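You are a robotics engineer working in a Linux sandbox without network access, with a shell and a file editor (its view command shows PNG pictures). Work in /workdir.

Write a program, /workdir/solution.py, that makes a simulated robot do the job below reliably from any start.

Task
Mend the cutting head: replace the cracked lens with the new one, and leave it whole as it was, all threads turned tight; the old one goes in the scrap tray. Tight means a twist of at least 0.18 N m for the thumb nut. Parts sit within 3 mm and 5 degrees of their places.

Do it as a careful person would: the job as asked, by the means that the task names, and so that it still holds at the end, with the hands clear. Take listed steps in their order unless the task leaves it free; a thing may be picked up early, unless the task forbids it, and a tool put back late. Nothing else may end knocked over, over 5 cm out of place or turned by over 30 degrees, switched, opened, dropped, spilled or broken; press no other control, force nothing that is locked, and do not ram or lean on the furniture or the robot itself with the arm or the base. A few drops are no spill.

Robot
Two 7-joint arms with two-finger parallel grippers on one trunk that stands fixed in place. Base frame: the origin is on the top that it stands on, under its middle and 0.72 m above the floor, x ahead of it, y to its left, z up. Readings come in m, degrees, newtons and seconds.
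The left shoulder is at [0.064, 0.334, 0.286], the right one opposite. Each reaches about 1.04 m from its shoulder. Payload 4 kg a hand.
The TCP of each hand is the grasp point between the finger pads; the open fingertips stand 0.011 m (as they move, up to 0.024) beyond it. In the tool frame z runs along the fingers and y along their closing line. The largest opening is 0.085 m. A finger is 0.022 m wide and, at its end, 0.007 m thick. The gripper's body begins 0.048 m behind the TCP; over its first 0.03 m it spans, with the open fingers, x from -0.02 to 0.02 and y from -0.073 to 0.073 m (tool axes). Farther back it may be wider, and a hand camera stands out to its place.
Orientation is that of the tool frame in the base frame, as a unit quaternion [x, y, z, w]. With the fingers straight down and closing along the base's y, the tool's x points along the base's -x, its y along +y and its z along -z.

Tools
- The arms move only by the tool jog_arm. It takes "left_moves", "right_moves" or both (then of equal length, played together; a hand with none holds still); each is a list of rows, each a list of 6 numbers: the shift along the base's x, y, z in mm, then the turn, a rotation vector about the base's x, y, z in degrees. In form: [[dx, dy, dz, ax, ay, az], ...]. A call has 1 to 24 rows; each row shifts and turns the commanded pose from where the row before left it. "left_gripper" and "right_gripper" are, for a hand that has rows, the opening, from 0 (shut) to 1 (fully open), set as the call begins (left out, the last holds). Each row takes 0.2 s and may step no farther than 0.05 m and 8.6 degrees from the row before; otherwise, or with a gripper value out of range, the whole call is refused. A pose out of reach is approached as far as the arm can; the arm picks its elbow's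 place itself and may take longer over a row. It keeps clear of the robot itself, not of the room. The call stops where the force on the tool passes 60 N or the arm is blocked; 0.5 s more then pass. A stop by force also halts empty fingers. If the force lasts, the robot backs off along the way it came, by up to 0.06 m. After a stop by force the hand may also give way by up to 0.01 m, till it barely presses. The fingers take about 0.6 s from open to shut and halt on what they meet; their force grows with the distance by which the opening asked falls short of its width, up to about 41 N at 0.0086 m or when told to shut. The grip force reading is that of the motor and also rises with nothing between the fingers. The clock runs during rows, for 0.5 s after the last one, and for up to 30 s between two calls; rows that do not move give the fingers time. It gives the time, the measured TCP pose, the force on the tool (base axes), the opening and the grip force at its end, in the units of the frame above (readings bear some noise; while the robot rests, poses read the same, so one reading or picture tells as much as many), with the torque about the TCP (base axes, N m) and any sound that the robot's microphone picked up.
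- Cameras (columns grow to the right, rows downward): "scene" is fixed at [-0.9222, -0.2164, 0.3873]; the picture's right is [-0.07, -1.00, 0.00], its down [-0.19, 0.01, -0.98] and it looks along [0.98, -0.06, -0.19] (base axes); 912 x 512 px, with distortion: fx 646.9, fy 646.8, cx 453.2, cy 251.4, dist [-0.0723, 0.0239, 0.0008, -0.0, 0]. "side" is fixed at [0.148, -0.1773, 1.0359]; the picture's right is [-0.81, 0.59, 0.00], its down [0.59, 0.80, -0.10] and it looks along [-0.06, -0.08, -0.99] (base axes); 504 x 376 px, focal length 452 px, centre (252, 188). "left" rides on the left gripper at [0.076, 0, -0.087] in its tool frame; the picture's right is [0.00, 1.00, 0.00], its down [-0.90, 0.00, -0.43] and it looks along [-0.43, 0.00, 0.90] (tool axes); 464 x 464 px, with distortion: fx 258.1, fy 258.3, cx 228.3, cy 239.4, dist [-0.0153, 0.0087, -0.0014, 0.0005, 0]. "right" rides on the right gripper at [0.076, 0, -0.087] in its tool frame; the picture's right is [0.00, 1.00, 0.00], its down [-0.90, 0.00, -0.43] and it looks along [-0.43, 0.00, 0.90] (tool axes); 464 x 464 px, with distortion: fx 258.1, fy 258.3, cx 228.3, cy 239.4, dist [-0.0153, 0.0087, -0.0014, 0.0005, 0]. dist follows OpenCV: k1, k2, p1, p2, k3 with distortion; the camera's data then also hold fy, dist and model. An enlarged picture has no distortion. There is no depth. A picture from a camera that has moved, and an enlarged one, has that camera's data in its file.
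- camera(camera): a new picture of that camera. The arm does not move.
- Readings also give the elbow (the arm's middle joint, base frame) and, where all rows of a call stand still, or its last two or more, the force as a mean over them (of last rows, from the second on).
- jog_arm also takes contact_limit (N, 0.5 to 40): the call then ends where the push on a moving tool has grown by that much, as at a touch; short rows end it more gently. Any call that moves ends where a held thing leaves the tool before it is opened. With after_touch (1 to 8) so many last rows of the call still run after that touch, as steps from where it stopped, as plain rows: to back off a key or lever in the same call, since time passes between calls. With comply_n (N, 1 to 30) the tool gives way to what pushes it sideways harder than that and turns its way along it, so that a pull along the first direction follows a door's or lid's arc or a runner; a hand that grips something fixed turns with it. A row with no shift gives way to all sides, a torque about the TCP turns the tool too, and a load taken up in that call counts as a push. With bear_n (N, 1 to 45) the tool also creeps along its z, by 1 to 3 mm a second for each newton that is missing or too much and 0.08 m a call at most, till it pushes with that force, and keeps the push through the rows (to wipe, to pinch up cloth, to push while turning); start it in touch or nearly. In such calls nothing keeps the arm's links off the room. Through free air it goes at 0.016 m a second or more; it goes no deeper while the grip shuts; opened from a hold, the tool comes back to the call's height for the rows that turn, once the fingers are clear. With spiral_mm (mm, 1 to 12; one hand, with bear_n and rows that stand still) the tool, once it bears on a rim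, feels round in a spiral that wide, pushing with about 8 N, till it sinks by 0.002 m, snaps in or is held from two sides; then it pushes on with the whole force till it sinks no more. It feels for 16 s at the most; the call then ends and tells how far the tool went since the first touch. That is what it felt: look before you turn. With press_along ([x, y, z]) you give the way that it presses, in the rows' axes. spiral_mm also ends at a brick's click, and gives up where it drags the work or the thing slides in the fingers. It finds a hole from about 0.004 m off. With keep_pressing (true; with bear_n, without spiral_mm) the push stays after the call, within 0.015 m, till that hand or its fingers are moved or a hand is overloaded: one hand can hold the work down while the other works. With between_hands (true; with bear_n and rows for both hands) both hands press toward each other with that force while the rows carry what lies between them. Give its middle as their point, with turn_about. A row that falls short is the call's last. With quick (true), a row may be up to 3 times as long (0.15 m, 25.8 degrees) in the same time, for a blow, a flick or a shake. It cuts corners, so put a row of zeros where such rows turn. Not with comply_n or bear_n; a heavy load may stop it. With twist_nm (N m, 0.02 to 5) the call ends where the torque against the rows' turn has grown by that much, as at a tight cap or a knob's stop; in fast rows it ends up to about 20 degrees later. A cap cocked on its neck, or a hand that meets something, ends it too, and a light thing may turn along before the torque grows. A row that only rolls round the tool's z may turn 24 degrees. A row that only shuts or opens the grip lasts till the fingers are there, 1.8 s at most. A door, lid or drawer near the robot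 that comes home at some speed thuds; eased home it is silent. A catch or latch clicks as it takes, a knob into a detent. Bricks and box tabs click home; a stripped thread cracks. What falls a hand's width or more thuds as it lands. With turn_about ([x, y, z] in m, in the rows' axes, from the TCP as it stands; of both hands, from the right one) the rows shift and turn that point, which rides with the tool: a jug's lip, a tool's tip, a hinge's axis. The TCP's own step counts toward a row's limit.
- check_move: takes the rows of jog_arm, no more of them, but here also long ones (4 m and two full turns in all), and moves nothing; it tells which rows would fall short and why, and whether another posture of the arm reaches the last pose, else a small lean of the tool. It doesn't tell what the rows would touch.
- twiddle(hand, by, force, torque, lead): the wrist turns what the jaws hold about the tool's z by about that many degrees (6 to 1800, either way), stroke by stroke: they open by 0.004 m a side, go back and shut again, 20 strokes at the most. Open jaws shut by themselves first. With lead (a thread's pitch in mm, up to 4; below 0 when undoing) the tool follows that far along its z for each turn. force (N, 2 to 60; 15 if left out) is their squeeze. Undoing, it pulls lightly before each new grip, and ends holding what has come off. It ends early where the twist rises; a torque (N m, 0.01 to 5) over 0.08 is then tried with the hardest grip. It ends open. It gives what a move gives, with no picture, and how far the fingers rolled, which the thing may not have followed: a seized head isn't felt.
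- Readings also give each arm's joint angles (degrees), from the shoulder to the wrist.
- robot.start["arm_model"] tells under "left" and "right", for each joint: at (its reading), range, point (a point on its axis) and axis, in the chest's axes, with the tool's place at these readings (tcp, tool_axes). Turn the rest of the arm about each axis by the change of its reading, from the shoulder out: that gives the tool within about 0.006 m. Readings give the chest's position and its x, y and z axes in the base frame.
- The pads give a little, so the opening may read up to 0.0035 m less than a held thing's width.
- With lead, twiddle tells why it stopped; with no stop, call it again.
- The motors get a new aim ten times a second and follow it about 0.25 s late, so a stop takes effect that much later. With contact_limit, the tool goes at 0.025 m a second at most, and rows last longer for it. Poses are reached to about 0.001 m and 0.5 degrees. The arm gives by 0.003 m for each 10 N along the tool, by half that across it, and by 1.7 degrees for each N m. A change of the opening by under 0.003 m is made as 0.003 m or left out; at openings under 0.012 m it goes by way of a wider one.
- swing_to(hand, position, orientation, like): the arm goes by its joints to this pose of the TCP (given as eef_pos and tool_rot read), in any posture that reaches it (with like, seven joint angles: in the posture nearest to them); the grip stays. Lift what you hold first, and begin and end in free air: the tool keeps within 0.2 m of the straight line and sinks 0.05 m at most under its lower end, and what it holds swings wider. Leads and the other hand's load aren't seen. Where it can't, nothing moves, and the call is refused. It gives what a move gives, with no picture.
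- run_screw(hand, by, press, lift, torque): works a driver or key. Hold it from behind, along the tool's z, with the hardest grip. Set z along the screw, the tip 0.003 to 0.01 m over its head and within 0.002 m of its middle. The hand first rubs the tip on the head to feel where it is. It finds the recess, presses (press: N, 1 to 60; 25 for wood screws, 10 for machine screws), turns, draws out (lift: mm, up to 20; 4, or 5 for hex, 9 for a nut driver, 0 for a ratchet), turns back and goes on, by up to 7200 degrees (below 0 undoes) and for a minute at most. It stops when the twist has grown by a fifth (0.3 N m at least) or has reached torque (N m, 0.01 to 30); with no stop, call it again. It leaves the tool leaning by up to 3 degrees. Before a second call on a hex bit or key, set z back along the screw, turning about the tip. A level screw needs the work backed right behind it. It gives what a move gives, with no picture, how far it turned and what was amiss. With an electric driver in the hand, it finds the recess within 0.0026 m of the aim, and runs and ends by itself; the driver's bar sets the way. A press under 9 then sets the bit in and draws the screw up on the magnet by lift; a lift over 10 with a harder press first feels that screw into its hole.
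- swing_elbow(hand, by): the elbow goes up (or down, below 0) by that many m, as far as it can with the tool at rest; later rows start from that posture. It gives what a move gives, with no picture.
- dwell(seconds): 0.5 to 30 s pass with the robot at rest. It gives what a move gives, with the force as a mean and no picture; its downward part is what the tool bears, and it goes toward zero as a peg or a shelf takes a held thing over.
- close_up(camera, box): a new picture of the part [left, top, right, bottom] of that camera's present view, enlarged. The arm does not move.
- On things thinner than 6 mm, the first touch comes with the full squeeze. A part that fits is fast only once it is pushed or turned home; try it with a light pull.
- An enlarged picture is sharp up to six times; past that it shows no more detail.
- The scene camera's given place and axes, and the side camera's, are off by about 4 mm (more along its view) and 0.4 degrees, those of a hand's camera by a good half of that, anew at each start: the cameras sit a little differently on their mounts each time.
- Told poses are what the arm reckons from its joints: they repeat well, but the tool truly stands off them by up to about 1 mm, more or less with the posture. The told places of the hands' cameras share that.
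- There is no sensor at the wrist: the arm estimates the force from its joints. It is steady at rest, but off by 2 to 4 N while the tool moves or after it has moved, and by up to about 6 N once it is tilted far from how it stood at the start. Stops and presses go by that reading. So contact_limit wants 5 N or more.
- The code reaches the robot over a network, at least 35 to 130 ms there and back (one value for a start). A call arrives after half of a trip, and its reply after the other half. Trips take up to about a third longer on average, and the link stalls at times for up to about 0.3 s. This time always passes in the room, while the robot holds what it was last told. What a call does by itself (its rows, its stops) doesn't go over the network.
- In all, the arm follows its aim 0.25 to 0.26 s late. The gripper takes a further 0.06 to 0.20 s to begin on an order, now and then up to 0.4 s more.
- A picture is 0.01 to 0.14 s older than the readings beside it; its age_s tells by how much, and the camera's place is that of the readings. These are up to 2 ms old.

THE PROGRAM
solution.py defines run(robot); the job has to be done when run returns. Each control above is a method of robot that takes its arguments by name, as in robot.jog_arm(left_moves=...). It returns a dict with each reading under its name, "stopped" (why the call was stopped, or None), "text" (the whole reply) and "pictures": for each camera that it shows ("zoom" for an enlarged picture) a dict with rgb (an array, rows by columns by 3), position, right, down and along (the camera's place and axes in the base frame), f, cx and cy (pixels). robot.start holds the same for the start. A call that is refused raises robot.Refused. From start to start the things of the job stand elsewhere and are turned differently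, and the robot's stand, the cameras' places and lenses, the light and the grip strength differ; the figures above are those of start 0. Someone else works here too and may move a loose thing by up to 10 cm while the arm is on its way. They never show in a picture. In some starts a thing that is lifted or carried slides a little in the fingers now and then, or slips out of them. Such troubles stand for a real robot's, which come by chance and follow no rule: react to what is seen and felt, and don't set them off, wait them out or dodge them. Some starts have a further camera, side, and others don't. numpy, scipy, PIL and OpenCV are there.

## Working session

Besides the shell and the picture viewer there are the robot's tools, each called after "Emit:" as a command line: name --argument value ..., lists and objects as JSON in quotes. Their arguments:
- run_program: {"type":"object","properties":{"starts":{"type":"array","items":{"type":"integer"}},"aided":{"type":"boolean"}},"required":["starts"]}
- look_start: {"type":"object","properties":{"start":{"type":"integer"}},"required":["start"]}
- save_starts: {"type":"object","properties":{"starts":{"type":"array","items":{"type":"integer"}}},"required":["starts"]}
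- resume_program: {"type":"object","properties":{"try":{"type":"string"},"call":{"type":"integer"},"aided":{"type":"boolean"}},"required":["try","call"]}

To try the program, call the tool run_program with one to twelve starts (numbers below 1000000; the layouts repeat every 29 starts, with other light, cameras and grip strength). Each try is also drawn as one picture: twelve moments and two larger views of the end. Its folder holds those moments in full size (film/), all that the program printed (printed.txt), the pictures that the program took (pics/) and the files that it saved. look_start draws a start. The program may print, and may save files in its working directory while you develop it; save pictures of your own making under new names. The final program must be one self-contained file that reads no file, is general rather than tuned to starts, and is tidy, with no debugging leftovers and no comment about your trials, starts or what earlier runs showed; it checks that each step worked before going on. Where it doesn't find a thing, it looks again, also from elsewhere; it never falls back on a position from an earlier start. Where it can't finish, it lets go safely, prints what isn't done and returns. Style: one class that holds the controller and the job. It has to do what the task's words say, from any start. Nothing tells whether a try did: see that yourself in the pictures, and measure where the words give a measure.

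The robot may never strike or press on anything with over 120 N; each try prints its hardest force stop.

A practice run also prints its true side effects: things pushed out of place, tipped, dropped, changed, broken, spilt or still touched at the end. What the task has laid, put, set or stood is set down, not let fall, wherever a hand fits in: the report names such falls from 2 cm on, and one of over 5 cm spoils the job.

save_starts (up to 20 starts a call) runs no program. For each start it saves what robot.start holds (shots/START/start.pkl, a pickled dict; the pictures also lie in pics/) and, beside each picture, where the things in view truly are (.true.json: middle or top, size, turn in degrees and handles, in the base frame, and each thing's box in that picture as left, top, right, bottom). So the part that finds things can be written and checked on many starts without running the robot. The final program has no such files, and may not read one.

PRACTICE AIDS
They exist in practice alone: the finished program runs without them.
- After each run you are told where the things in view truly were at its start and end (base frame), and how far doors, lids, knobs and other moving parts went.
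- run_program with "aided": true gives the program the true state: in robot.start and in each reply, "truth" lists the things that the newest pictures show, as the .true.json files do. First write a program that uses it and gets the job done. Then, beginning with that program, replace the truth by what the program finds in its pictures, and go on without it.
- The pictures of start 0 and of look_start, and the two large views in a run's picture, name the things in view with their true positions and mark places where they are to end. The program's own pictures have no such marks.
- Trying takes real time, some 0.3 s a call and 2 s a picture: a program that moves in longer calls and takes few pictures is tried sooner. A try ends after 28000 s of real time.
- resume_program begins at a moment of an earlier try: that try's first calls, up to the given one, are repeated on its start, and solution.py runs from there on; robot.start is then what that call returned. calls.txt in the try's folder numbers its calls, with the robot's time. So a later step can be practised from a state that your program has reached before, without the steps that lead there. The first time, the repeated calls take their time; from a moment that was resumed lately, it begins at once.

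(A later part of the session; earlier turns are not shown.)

```bash
cd /workdir; sed -n 560,1060p dev/main.py
```

```text
        self.release(STROKE_OPENING)
        self.idle_twists[self.hand].append(self.twist())
        self.grasp = self.planned_grasp
        if self.turn(self.stroke(yaw)) < 15:
            return False
        self.idle_twists[self.hand].append(self.twist())
        self.resync()
        self.raise_elbow()
        x, y, z = (self.head.pose @ nut.seat)[:3, 3]
        self.align(frame(x, y, z + height, self.aim[self.hand][3]) @ self.grasp, 0.001)
        return self.take_hold(nut)

    def comes_free(self):
        """Pull lightly on the gripped nut; go back down if the thread holds it."""
        start, height = self.aim[self.hand], self.measured(self.hand)[2]
        self.drive(line(start, start + (0, 0, 0.004, 0, 0, 0), 0.002, 8))
        if self.measured(self.hand)[2] - height > 0.002:
            return True
        self.drive([start])
        return False

    # ---------------------------------------------------------------- choosing grasps and places

    @staticmethod
    def grasps(part):
        """Poses of the hand in the part's frame, the plainest first. A nut is taken from above to turn it,
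        at a slant to stand it up or to lay it down, and from its side or end to end to shift it.
        A plate is taken across its width, or by its faces when it is on edge."""
        if part.is_nut:
            above = frame(*part.middle, pitch=np.array([0, -6, 6, -12, 12])) @ frame(z=PAD)
            pitch = np.array([45, 35, -55, -48, 90, -90, 70, -70, 110, -110, 135, -135, 145, -145, 180])
            by_shank = np.abs(np.abs(pitch) - 140) < 10
            around = frame(z=np.where(by_shank, 0.009, part.middle[2]), pitch=pitch) @ frame(z=PAD_END)
            lean, shift, yaw = combinations([0, -15, 15, -30], [0, -0.005, 0.005], [90, -90])
            ends = frame(z=part.height / 2, pitch=90) @ frame(y=shift, yaw=yaw, pitch=lean) @ frame(z=PAD_END)
            return np.concatenate([above, around, ends])
        pitch, shift = combinations([0, -6, 6, -12, 12, -18, 18, -30], [0, -0.012, 0.012, -0.022, 0.022, -0.03, 0.03])
        order = np.argsort(np.abs(pitch) + 700 * np.abs(shift), kind='stable')
        height = 0.0105 + 0.011 * np.sin(np.radians(np.abs(pitch)))
        across = frame(x=shift, z=height, pitch=pitch)[order]
        lean, shift, side = combinations([0, -15, 15], [0.03, -0.03], [1, -1])
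        faces = frame(shift, side * 0.0115, part.height / 2, roll=-90 * side) @ frame(pitch=lean)
        return np.concatenate([across, faces]) @ frame(z=PAD)

    @staticmethod
    def stance(part, tilt):
        """The pose of a part that rests on the origin, tipped over by an angle: a plate about its length."""
        pose = (frame(pitch=tilt) if part.is_nut else frame(roll=tilt)) @ frame(*-part.middle)
        return frame(z=-carry(pose, part.shell)[:, 2].min()) @ pose

    @staticmethod
    def likenesses(part):
        """The poses that the part's symmetry makes the same as its present one."""
        if not part.is_nut:
            return part.pose @ frame(yaw=np.array([0, 180]))
        x, y, z = part.pose[:3, 2]
        yaw, pitch = np.degrees([np.arctan2(y, x), np.arctan2(np.hypot(x, y), z)])
        return frame(*part.pose[:3, 3], yaw, pitch) @ frame(yaw=np.arange(0, 360, 20))

    @staticmethod
    def lifted(pose, place):
        return frame(z=OVER_STUDS - pose[..., 2, 3] if place == 'head' else OVER_BENCH) @ pose

    def can_bring(self, part, hand, place):
        return next(self.options(part, hand, place), None) is not None

    def options(self, part, hand, place):
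        """Grasps that suit the part both where it is and at the place, each with the part's pose
        turned the way in which the hand takes it."""
        heights = self.terrain(without=part)
        for grasp in self.grasps(part):
            if part.place == 'head':
                poses = self.seatings(part, hand, grasp)
            else:
                poses = self.likenesses(part)
                poses = self.handiest(hand, poses[self.workable(hand, poses, grasp, part.place, heights)], grasp,
                                      widen(heights, 0.012))
            if len(poses) and len(self.goals(part, hand, grasp, place)):
                for pose in poses[:2]:
                    yield grasp, pose

    def goals(self, part, hand, grasp, place):
        """Poses at a place in which a part so grasped can be set down, the best first."""
        if place == 'astray':
            return [part.pose]
        return {'head': self.seatings, 'bench': self.parkings, 'tray': self.scrappings}[place](part, hand, grasp)

    def seatings(self, part, hand, grasp):
        seat = self.head.pose @ part.seat
        if part.is_nut:
            low, high = self.arc(part, hand, grasp) if grasp[2, 2] > 0.9 else (0, 0)
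            return frame(*seat[:3, 3], (low + high) / 2 + np.array([0, -25, 25])) if high - low > 60 else []
        poses = seat @ frame(yaw=np.array([0, 180]))
        heights = self.terrain(without=self.head)
        return self.handiest(hand, poses[self.workable(hand, poses, grasp, 'head', heights)], grasp,
                             widen(heights, 0.012))

    def arc(self, nut, hand, grasp):
        """The widest range of yaws through which the hand can turn a nut on its stud."""
        x, y, z = (self.head.pose @ nut.seat)[:3, 3]
        yaws = self.bearing(hand, np.array([x, y])) + np.arange(-150, 151, 5)
        heights = self.terrain(without=self.head)
        heights = np.maximum(widen(heights, 0.008), widen(heights * (heights == POST), 0.015))
        good = self.workable(hand, frame(x, y, z, yaws), grasp, 'head', heights)
        runs = [list(run) for fits, run in itertools.groupby(range(len(yaws)), good.__getitem__) if fits]
        run = max(runs, key=len, default=[0])
        trim = max(len(run) - 45, 0) // 2
        return yaws[run[trim]], yaws[run[-1 - trim]]

    def parkings(self, part, hand, grasp):
        """Poses on the bare bench, upright if the grasp allows. Else a plate is tipped so that it
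        settles flat, and a nut is laid down; if it lay before, such that it can be stood up from there."""
        heights = self.terrain(without=part)
        for tilt in (0, -90, 90, 180) if part.is_nut else (0, TIPPING, -TIPPING):
            stance = self.stance(part, tilt)
            if (stance @ grasp)[2, 2] < np.cos(np.radians(MOST_LEAN)):
                continue
            poses, found = self.spots(part, hand, stance, grasp, heights), []
            for first in range(0, len(poses), 400):
                some = poses[first:first + 400]
                some = some[self.workable(hand, some, grasp, 'bench', widen(heights, 0.01))]
                if abs(tilt) == 90 and abs(part.pose[2, 2]) < 0.6:
                    slanted = frame(*part.middle, 90 + tilt, 45) @ frame(z=PAD_END)
                    some = some[self.workable(hand, some, slanted, 'bench', widen(heights, 0.025))]
                found += list(some)
                if len(found) > 150:
                    break
            if found:
                return [found[rank] for rank in (0, 3, 8, 16, 30, 50, 90, 150) if rank < len(found)]
        return []

    def spots(self, part, hand, stance, grasp, heights):
        """Poses with room all round, the nearest to the head first, and well in from the bench's edge.
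        What one arm may have to pass to the other goes where both reach."""
        inland = distance_transform_edt(self.bench) * CELL
        room = distance_transform_edt((heights == 0) & (inland > 0.02)) * CELL
        spots = self.ground[::5, ::5][room[::5, ::5] > part.outline[1] + 0.022]
        posts = [shoulder[:2] for shoulder in self.shoulder.values()] + [(0, 0)]
        spots = spots[(cdist(spots[:, :2], posts) > (0.18, 0.18, 0.15)).all(1)]
        index, yaws = combinations(np.arange(len(spots)), np.arange(0, 360, 30))
        spots = spots[index]
        poses = frame(*spots.T, yaws + state_of(self.head.pose)[3]) @ stance
        gap = look_up(room, carry(poses, part.shell[::3])).min(1)
        good = (gap > 0.022) & self.in_reach(hand, self.lifted(poses, 'bench') @ grasp, 0.02)
        good &= self.in_reach(hand, poses @ grasp, 0.02)
        cost = np.linalg.norm(spots - self.head.pose[:3, 3], axis=1) + 4 * np.maximum(0.045 - gap, 0)
        cost += 2 * np.maximum(0.12 - look_up(inland, spots), 0) + 3 * np.maximum(0.06 - spots[:, 0], 0)
        cost += 0.0006 * np.abs(self.wrist_turn(hand, poses @ grasp))
        if part is self.old_lens or hand != self.fitter:
            away = np.linalg.norm(spots[:, :2] - self.shoulder[OTHER[hand]][:2], axis=1)
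            cost += 20 * np.maximum(np.abs(away - 0.48) - 0.2, 0)
        return poses[good][np.argsort(cost[good])]

    def scrappings(self, part, hand, grasp):
        """Poses on the tray's floor, as level and as near its middle as the arm allows."""
        x, y, yaw, pitch, roll = combinations([0, -0.012, 0.012], [0, -0.008, 0.008], np.arange(0, 360, 15),
                                              [0, -6, 6], [0, -6, 6])
        poses = self.tray.pose @ frame(x, y, TRAY_FLOOR, yaw, pitch, roll)
        poses[:, 2, 3] += TRAY_FLOOR - carry(poses, part.shell)[..., 2].min(1)
        fingers = carry(grasp, self.hand_points[self.hand_points[:, 2] < 0])
        points = carry(np.linalg.inv(self.tray.pose) @ poses, np.vstack([part.shell, fingers]))
        gap = -outside(TRAY_INSIDE, points[..., 0], points[..., 1]).max(1)
        cost = np.hypot(pitch, roll) - 1000 * np.minimum(gap, 0.014)
        cost += 0.03 * np.abs(self.wrist_turn(hand, poses @ grasp))
        poses = poses[gap > 0.006][np.argsort(cost[gap > 0.006])]
        return poses[self.workable(hand, poses, grasp, 'tray', self.terrain(without=part))][::2]

    def pushes(self, part, hand):
        """Pairs of poses between which the shut fingers push a part clear of what hems it in, the best first."""
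        points, middle = carry(part.pose, part.shell), carry(part.pose, [part.middle])[0]
        bottom, top = points[:, 2].min(), points[:, 2].max()
        others = self.terrain(without=part)
        room = distance_transform_edt((others < bottom + 0.003) & (self.bench > 0)) * CELL
        angle, back, tip, yaw, pitch = combinations(np.radians(np.arange(0, 360, 15)), [0.03, 0.045, 0.065],
                                                    [0.004, 0.012, 0.024], np.arange(0, 360, 30), [0, 25, -25])
        way = np.c_[np.cos(angle), np.sin(angle), 0 * angle]
        tip = bottom + tip + 0.011 * np.sin(np.radians(np.abs(pitch)))
        start = frame(*(middle - back[:, None] * way)[:, :2].T, tip, yaw, pitch) @ frame(z=FINGERTIP)
        end = frame(*PUSH * way.T) @ start
        gap = look_up(room, points[::3] + 0.75 * PUSH * way[:, None]).min(1)
        good = (tip < top - 0.002) & (gap > 0.004) & self.in_reach(hand, start, 0.006) & self.in_reach(hand, end, 0.006)
        shut = self.hand_model(0)
        for poses, hand_points, heights in ((start, shut, self.terrain()), (end, shut, others),
                                            ((start + end) / 2, shut, others),
                                            (frame(z=2 * OVER_BENCH) @ end, self.hand_points, others)):
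            good[good] = self.clearance(poses[good], hand_points, heights) > 0
        cost = back + tip - 2 * np.minimum(gap, 0.04) + 0.0001 * np.abs(self.wrist_turn(hand, start))
        return [(start[k], end[k]) for k in np.flatnonzero(good)[np.argsort(cost[good])][:24:3]]

    def handiest(self, hand, poses, grasp, heights):
        """The poses in order: first those with room for the hand and with the wrist least turned."""
        cramped = self.clearance(poses @ grasp, self.hand_points, heights) < 0
        return poses[np.argsort(np.abs(self.wrist_turn(hand, poses @ grasp)) + 100 * cramped)]

    def workable(self, hand, poses, grasp, place, heights):
        """For which poses of a part the hand can come down to it without touching anything else."""
        low, high = poses @ grasp, self.lifted(poses, place) @ grasp
        good = self.in_reach(hand, low, 0.006) & self.in_reach(hand, high, 0.006)
        good &= (low[:, 2, 2] > np.cos(np.radians(MOST_LEAN))) & (np.abs(low[:, 2, 1]) < 0.63)
        good[good] = self.clearance(low[good], self.hand_points, heights) > -0.001
        return good

    # ---------------------------------------------------------------- models of the robot and the bench

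    @staticmethod
    def hand_model(opening):
        """Points on the undersides of the fingers, the gripper's body, the camera and the wrist."""
        half = opening / 2
        slabs = ((0, -0.011, 0.011, half + 0.008), (0.015, -0.011, 0.011, half + 0.012),
                 (0.036, -0.019, 0.019, half + 0.015), (0.048, -0.02, 0.02, half + 0.032),
                 (0.085, -0.025, 0.025, 0.069), (0.095, 0.04, 0.102, 0.024))
        points = [rim((0.046,) * 3, z, 0.012)[0] for z in (0.09, 0.2, WRIST)]
        for height, back, front, side in slabs:
            along = np.linspace(back, front, 2 + int((front - back) / 0.012))
            across = np.linspace(-side, side, 2 + int(side / 0.005))
            points.append(np.column_stack(combinations(along, across, height - FINGERTIP)))
        return np.vstack(points)

    def bearing(self, hand, points):
        out = points[..., :2] - self.shoulder[hand][:2]
        return np.degrees(np.arctan2(out[..., 1], out[..., 0]))

    def wrist_turn(self, hand, poses):
        """How far the last joint stands from the middle of its range."""
        return wrap(state_of(poses)[..., 3] - self.bearing(hand, poses[..., :3, 3] + WRIST * poses[..., :3, 2]))

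    def in_reach(self, hand, poses, margin=0.0):
        """Whether the arm, elbow up, reaches the poses with a margin to spare, its links clear of the
        clutter and of the other arm."""
        wrist = poses[..., :3, 3] + WRIST * poses[..., :3, 2]
        out = wrist - self.shoulder[hand]
        span, level = np.linalg.norm(out, axis=-1), np.linalg.norm(out[..., :2], axis=-1)
        bend = np.arccos(np.clip((FOREARM ** 2 + span ** 2 - UPPER_ARM ** 2) / (2 * FOREARM * span), -1, 1))
        slope = np.arctan2(out[..., 2], level) - bend
        forearm = np.concatenate([out[..., :2] * (np.cos(slope) / level)[..., None], np.sin(slope)[..., None]], -1)
        good = (span > 0.25 + 2 * margin) & (span < 0.731 - margin) & ((forearm * poses[..., :3, 2]).sum(-1) < 0.42)
        elbow = wrist - FOREARM * forearm
        for points in (*np.linspace(wrist, elbow, 5), 0.75 * elbow + 0.25 * self.shoulder[hand]):
            good &= points[..., 2] - 0.045 > look_up(self.crest, points)
            good &= np.linalg.norm((points - self.shoulder[OTHER[hand]])[..., :2], axis=-1) > 0.088
        return good & (np.abs(self.wrist_turn(hand, poses)) < 165 - 1000 * margin)

    def terrain(self, without=None):
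        """A map of heights: clutter as the cameras saw it, and the known things by their shapes."""
        return np.maximum(self.clutter(), widen(self.solids(without), CELL))
< truncated lines 246-256 >
...f.tray.pose, rim(outline)[0]), top)
        tops = [rim((0.04,) * 3, POST)[0] + shoulder for shoulder in self.shoulder.values()]
        tops += [rim((0.055,) * 3, 0.12)[0], rim((0.06, 0.025, 0.02), POST)[0] - (0.04, 0, 0)]
        with_head = self.head.place and without is not self.head
        if with_head:
            tops += [carry(self.head.pose, rim(outline, top)[0]) for outline, top in HEAD_FOOT]
            tops += [carry(self.head.pose, rim(SHANK, STUD_TOP)[0] + (x, 0, 0)) for x in (STUD, -STUD)]
        tops += [carry(part.pose, piece) for part in self.parts for piece in part.pieces
                 if part is not without and (part.place in LOOSE or part.place == 'head' and with_head)]
        for points in sorted(tops, key=lambda points: points[:, 2].max()):
            stamp(heights, points, points[:, 2].max())
        return heights

    @staticmethod
    def clearance(poses, points, heights):
        points = carry(poses, points)
        return (points[..., 2] - look_up(heights, points)).min(-1)

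    def clear_map(self, thing, pose):
        """What the cameras took for clutter on and right beside a known thing is the thing itself."""
        for outline in [foot for foot, _ in HEAD_FOOT] if thing is self.head else [thing.outline]:
            stamp(self.relief, carry(pose, prism(np.add(outline, 0.014), -0.01, thing.height + 0.01)), 0)

    def carve(self, picture):
        """Nothing stands where the camera sees through to the bare bench."""
        green = cv2.morphologyEx(self.mask(picture, 'green'), cv2.MORPH_OPEN, np.ones((3, 3)))
        green = cv2.morphologyEx(green, cv2.MORPH_CLOSE, np.ones((3, 3)))
        cells = cv2.resize(self.ground, None, fx=1 / COARSE, fy=1 / COARSE, interpolation=cv2.INTER_AREA)
        for level in LEVELS[LEVELS < picture['position'][2] - 0.05]:
            ray = cells + (0, 0, level) - picture['position']
            pixels = cv2.resize(project(picture, cells + (0, 0, level)), CELLS[::-1])
            steep = cv2.resize(np.linalg.norm(ray[..., :2], axis=-1) + 1.6 * ray[..., 2], CELLS[::-1]) < 0
            free = (sample(green, pixels) > 0.9) & steep
            self.relief[free] = np.minimum(self.relief[free], level)
        bare = cv2.erode((self.relief == 0).astype(np.uint8), np.ones((9, 9)))
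        count, patches, stats, _ = cv2.connectedComponentsWithStats(bare)
        areas = stats[1:, cv2.CC_STAT_AREA]
        if count > 1:
            self.bench[:] = 0
            stamp(self.bench, self.ground[np.isin(patches, 1 + np.flatnonzero(areas > 0.1 * areas.max()))], 1)
        self.crest = widen(self.clutter(), 0.06)

    # ---------------------------------------------------------------- seeing

    def picture(self, hand, reply, key):
        self.reading.update(reply)
        picture = {name: np.array(value, float) for name, value in reply['pictures'][key].items()
                   if name in ('rgb', 'position', 'right', 'down', 'along', 'f', 'fy', 'cx', 'cy', 'dist')}
        picture.update(hand=hand, hand_axes=frame(*self.measured(hand))[:3, :3])
        picture['position'] += picture['hand_axes'] @ self.camera_error.get(hand, np.zeros(3))
        rgb = picture['rgb'].astype(np.float32) / 255
        if hand not in self.balance:
            cast = np.log(np.maximum(rgb, 0.1) / BENCH_RGB)
            bench = (np.abs(cast @ (-0.5, 1, -0.5)) < 0.1) & (np.abs(cast @ (1, 0, -1)) < 0.6)
            if bench.mean() > 0.03:
                self.balance[hand] = (BENCH_RGB / np.median(rgb[bench], axis=0)).astype(np.float32)
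        gains = self.balance.get(hand, np.ones(3, np.float32))
        picture['rgb'] = np.minimum(rgb * gains, gains.min())
        picture['hsv'] = cv2.cvtColor(cv2.GaussianBlur(picture['rgb'], (0, 0), 0.7), cv2.COLOR_RGB2HSV)
        picture['hsv'][..., 0] = (picture['hsv'][..., 0] + 30) % 360 - 30
        picture['fingers'] = self.finger_mask(picture)
        return picture

    def finger_mask(self, picture):
        """Where the hand's own fingers stand in a picture just taken."""
        hand, mask = picture['hand'], np.zeros(picture['rgb'].shape[:2], np.float32)
        opening = self.reading[hand + '_width']
        points = np.maximum(self.hand_model(opening), (-1, opening / 2, -1))
        for side in (1, -1):
            corners = project(picture, carry(frame(*self.measured(hand)), points[points[:, 2] < 0.02] * (1, side, 1)))
            cv2.fillConvexPoly(mask, cv2.convexHull(corners.astype(np.int32)), 1)
        return mask

    def look(self, hand):
        picture = self.picture(hand, self.robot.camera(camera=hand), hand)
        self.carve(picture)
        return picture

    def zoom(self, hand, points, margin=0.012):
        """An enlarged picture that shows the points."""
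        pixels, scale = self.framing(hand, frame(*self.measured(hand)), points)
        size = len(self.robot.start['pictures'][hand]['rgb'])
        half = np.clip(np.ptp(pixels, axis=0).max() / 2 + margin * scale, size / 12, size / 2)
        middle = np.clip((pixels.min(0) + pixels.max(0)) / 2, half, size - half)
        box = [int(edge) for edge in (*(middle - half), *(middle + half))]
        return self.picture(hand, self.robot.close_up(camera=hand, box=box), 'zoom')

    def framing(self, hand, poses, points):
        """Where the hand's camera would show the points from these poses, and its pixels to the metre."""
        camera = dict(self.robot.start['pictures'][hand], position=CAMERA, right=np.array([0, -1, 0]),
                      down=np.array([-0.902, 0, 0.432]), along=np.array([-0.432, 0, -0.902]))
        points = carry(np.linalg.inv(poses), points)
        return project(camera, points), camera['f'] / np.linalg.norm(points - CAMERA, axis=-1).mean()

    def mask(self, picture, colour):
        if colour not in picture:
            low, high = np.array(COLOURS[colour], float).T
            mask = (cv2.inRange(picture['hsv'], low, high) > 0).astype(np.float32)
            picture[colour] = mask * (1 - self.mask(picture, 'green')) if colour == 'black' else mask
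        return picture[colour]

    def looks(self, thing):
        """The ways a thing may look from above. Each is a row of marks: (colour, height, region, the share
        of it in that colour that scores nothing, and the share that scores in full)."""
        if thing is self.head:
            return [(('black', HEAD_TOP - 0.004, lambda x, y: np.hypot(x - STUD, y) < 0.011, 0, 0.95),
                     ('black', HEAD_TOP - 0.004, lambda x, y: np.hypot(x + STUD, y) < 0.011, 0, 0.95),
                     ('copper', 0.09, lambda x, y: np.hypot(x, y) < 0.008, 0, 0.8),
                     ('silver', 0.084, lambda x, y: outside(PLATE, x, y) < 0, 0, 0.6),
                     ('green', 0, lambda x, y: np.abs(np.hypot(x, 1.3 * y) - 0.09) < 0.012, 0, 0.4))]

        def marks(outline, core=0.0):
            def body(x, y):
                return (outside(outline, x, y) < 0) & (np.hypot(x, y) >= core)

            def around(x, y):
                return np.abs(outside(outline, x, y) - 0.011) < 0.007

            colour, height = thing.colour, thing.middle[2]
            return (colour, height, body, 0, 1), (colour, height, around, 1, 0), ('green', height, around, -1, 0.6)

        if thing.outline == PLATE:
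            return [marks(PLATE, 0.014), marks((0.05, 0.007, 0.002))]
        return [marks(np.add(thing.outline, 0.007 if thing is self.tray else 0))]

    def candidates(self, thing, picture, floor):
        """Poses at which the picture looks like the thing, the likeliest first: on the bench, or with a
        higher floor, on the head."""
        step = 0.003
        looks = self.looks(thing)
        reach = np.arange(-1.2, 1.2, step / picture['position'][2]) * picture['position'][2]
        x, y = np.meshgrid(*(reach + middle for middle in picture['position'][:2]), indexing='ij')
        spots = np.stack([x, y, 0 * x + floor], -1)
        layers = [sample(self.mask(picture, mark[0]), project(picture, spots + (0, 0, mark[1]))) for mark in looks[0]]
        u, v = np.mgrid[-35:36, -35:36] * step
        best, best_yaw = np.zeros(x.shape), np.zeros(x.shape)
        for yaw, marks in itertools.product(range(0, 180, 180 if thing.is_nut else 6), looks):
            cos, sin = np.cos(np.radians(yaw)), np.sin(np.radians(yaw))
            score = 1
            for layer, (_, _, region, worst, enough) in zip(layers, marks):
                kernel = region(cos * u + sin * v, cos * v - sin * u).astype(np.float32)
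                share = cv2.filter2D(layer, -1, kernel / kernel.sum())
                score = score * np.clip((share - worst) / (enough - worst), 0, 1)
            best_yaw[score > best] = yaw
            best = np.maximum(best, score)
        if floor:
            best[np.linalg.norm(spots[..., :2] - self.head.pose[:2, 3], axis=-1) > 0.07] = 0
        elif thing.is_nut or thing is self.covers[-1]:
            best[look_up(np.maximum(self.terrain(without=self.head), 1 - self.bench), spots) > 0.1] = 0
        if thing.is_nut:
            best[project(picture, spots)[..., 1] > picture['cy'] + FINGERS_IN_VIEW * picture['f']] = 0
        for _ in range(5):
            at = np.unravel_index(best.argmax(), best.shape)
            if best[at] < 0.35:
                return
            yield frame(*spots[at], best_yaw[at])
            best[np.hypot(x - x[at], y - y[at]) < max(thing.outline[0], 0.02)] = 0

    def guesses(self, thing, picture, spot):
        """The ways in which a thing seen at a spot may rest: upright, a nut on its side or its knob too,
        and a plate on edge, where only its upper side may have shown."""
        eye, yaw = picture['position'], state_of(spot)[3]
        ray = carry(spot, [thing.middle])[0] - eye
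        floor = spot[2, 3] or min(look_up(self.solids(), spot[:3, 3]), 0.015) * (thing.seat is not None)
        rests = [(yaw, 0, 0)]
        if thing.is_nut:
            rests += [(0, 180, 0), *itertools.product(range(0, 360, 20), (90, NUT_SLOPE), (0,))]
        elif thing.seat is not None and self.hand:
            tilts = (90, NOZZLE_SLOPE)[:len(thing.pieces)]
            rests += itertools.product((yaw, yaw + 180), tilts, (0, PLATE[1]))
        for yaw, tilt, aside in rests:
            pose = frame(z=floor, yaw=yaw) @ self.stance(thing, tilt)
            shown = carry(pose, [thing.middle + (0, aside, 0)])[0]
            yield frame(*eye + ray * (shown[2] - eye[2]) / ray[2] - shown) @ pose

    def find(self, thing, picture, least_quality):
        """Look for a thing in a picture, and make sure of it in an enlarged one. The crack shows from
        one side only, so a lens without one may still pass for the old lens in a doubtful sighting."""
        twins = [carry(other.pose, [other.middle])[0] - picture['position'] for other in self.parts
                 if other is not thing and other.colour == thing.colour and other.place in ('head', *LOOSE)]

        def is_twin(pose):
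            ray = carry(pose, [thing.middle])[0] - picture['position']
            return any(np.linalg.norm(np.cross(twin, ray)) < 0.015 * np.linalg.norm(ray) for twin in twins)

        for floor in (0, THREAD_TOP, thing.seat[2, 3]) if thing.seat is not None and self.hand else (0,):
            for spot in itertools.filterfalse(is_twin, self.candidates(thing, picture, floor)):
                guesses = np.array(list(self.guesses(thing, picture, spot)))
                close = self.zoom(picture['hand'], np.vstack(carry(guesses, thing.shell)))
                groups = np.split(guesses, [1] if thing.outline == PLATE and len(guesses) > 1 else [])
                pose, quality = max((self.locate(thing, close, group) for group in groups), key=lambda fit: fit[1])
                if quality < least_quality or is_twin(pose):
                    continue
                if thing is self.new_lens and self.cracked(close, pose):
                    continue
                if thing is self.old_lens and least_quality >= SURE and not self.cracked(close, pose):
                    continue
                if look_up(self.relief, carry(pose, [thing.middle])[0]) > 0:
                    self.clear_map(thing, pose)
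                if thing.pose is not None and np.linalg.norm((pose - thing.pose)[:3, 3]) > 0.02:
                    thing.misses = 0
                self.note(thing, pose)
                return True
        return False

    def note(self, thing, pose):
        """Record the pose in which a thing was seen, and what place that is."""
        thing.pose, points = pose, carry(pose, thing.shell)
        upright = pose[2, 2] > np.cos(np.radians(4))
        thing.place = 'bench' if upright and pose[2, 3] < 0.003 else 'astray'
        if thing.seat is not None and self.tray.place:
            x, y, z = carry(np.linalg.inv(self.tray.pose), points).T
            if outside(TRAY, x, y).max() < 0.003 and z.max() < 0.04:
                thing.place = 'tray'
        if thing.seat is not None and self.head.place:
            seat = self.head.pose @ thing.seat
            x, y, z = pose[:3, 3] - seat[:3, 3]
            in_line = thing.is_nut or abs(pose[:3, 0] @ seat[:3, 1]) < 0.08
            if upright and in_line and np.hypot(x, y) < 0.006 and abs(z) < (0.01 if thing.is_nut else 0.003):
                thing.place, thing.pose = 'head', seat

    def search(self, thing, skip=0):
        """Find a thing that is not where it was: look from here, then from all round, then with the other
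        hand, leaving out the first views if asked. A doubtful sighting counts only in the second round."""
        last = thing.pose[:3, 3] * (1, 1, 0)
        if thing.seat is not None and np.linalg.norm(last - self.head.pose[:3, 3]) < 0.06 and not skip:
            thing.place, thing.pose = 'head', self.head.pose @ thing.seat
            if self.inspect(thing) and thing.place == 'head':
                return
        thing.place = None
        hands = (self.hand,) if self.held else (self.hand, OTHER[self.hand])
        for hand, least_quality in itertools.product(hands, (ROUGH,) if thing is self.tray else (SURE, DOUBTFUL)):
            self.take_turn(hand, self.head.pose)
            views = [None, *self.views(last, 0.2, 0.06, 0.04), *self.views(last, 0.33, 0.08, 0.04),
                     *(self.station(hand, number) for number in range(len(STATIONS)))]
            for view in views[skip:]:
                if (view is None or self.travel(view)) and self.find(thing, self.look(hand), least_quality):
                    return
                self.still_held()
        raise RuntimeError(f'the {thing.name} is nowhere to be seen')

    def views(self, point, height, ahead, spacing):
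        """Up to three poses of the hand, turned far apart, that show a point ahead of the fingers."""
        shifts = spacing * np.arange(-4, 5)
        x, y, yaw = combinations(shifts, shifts, self.bearing(self.hand, point) + np.arange(-135, 136, 15))
        poses = frame(point[0] + x, point[1] + y, height, yaw)
```

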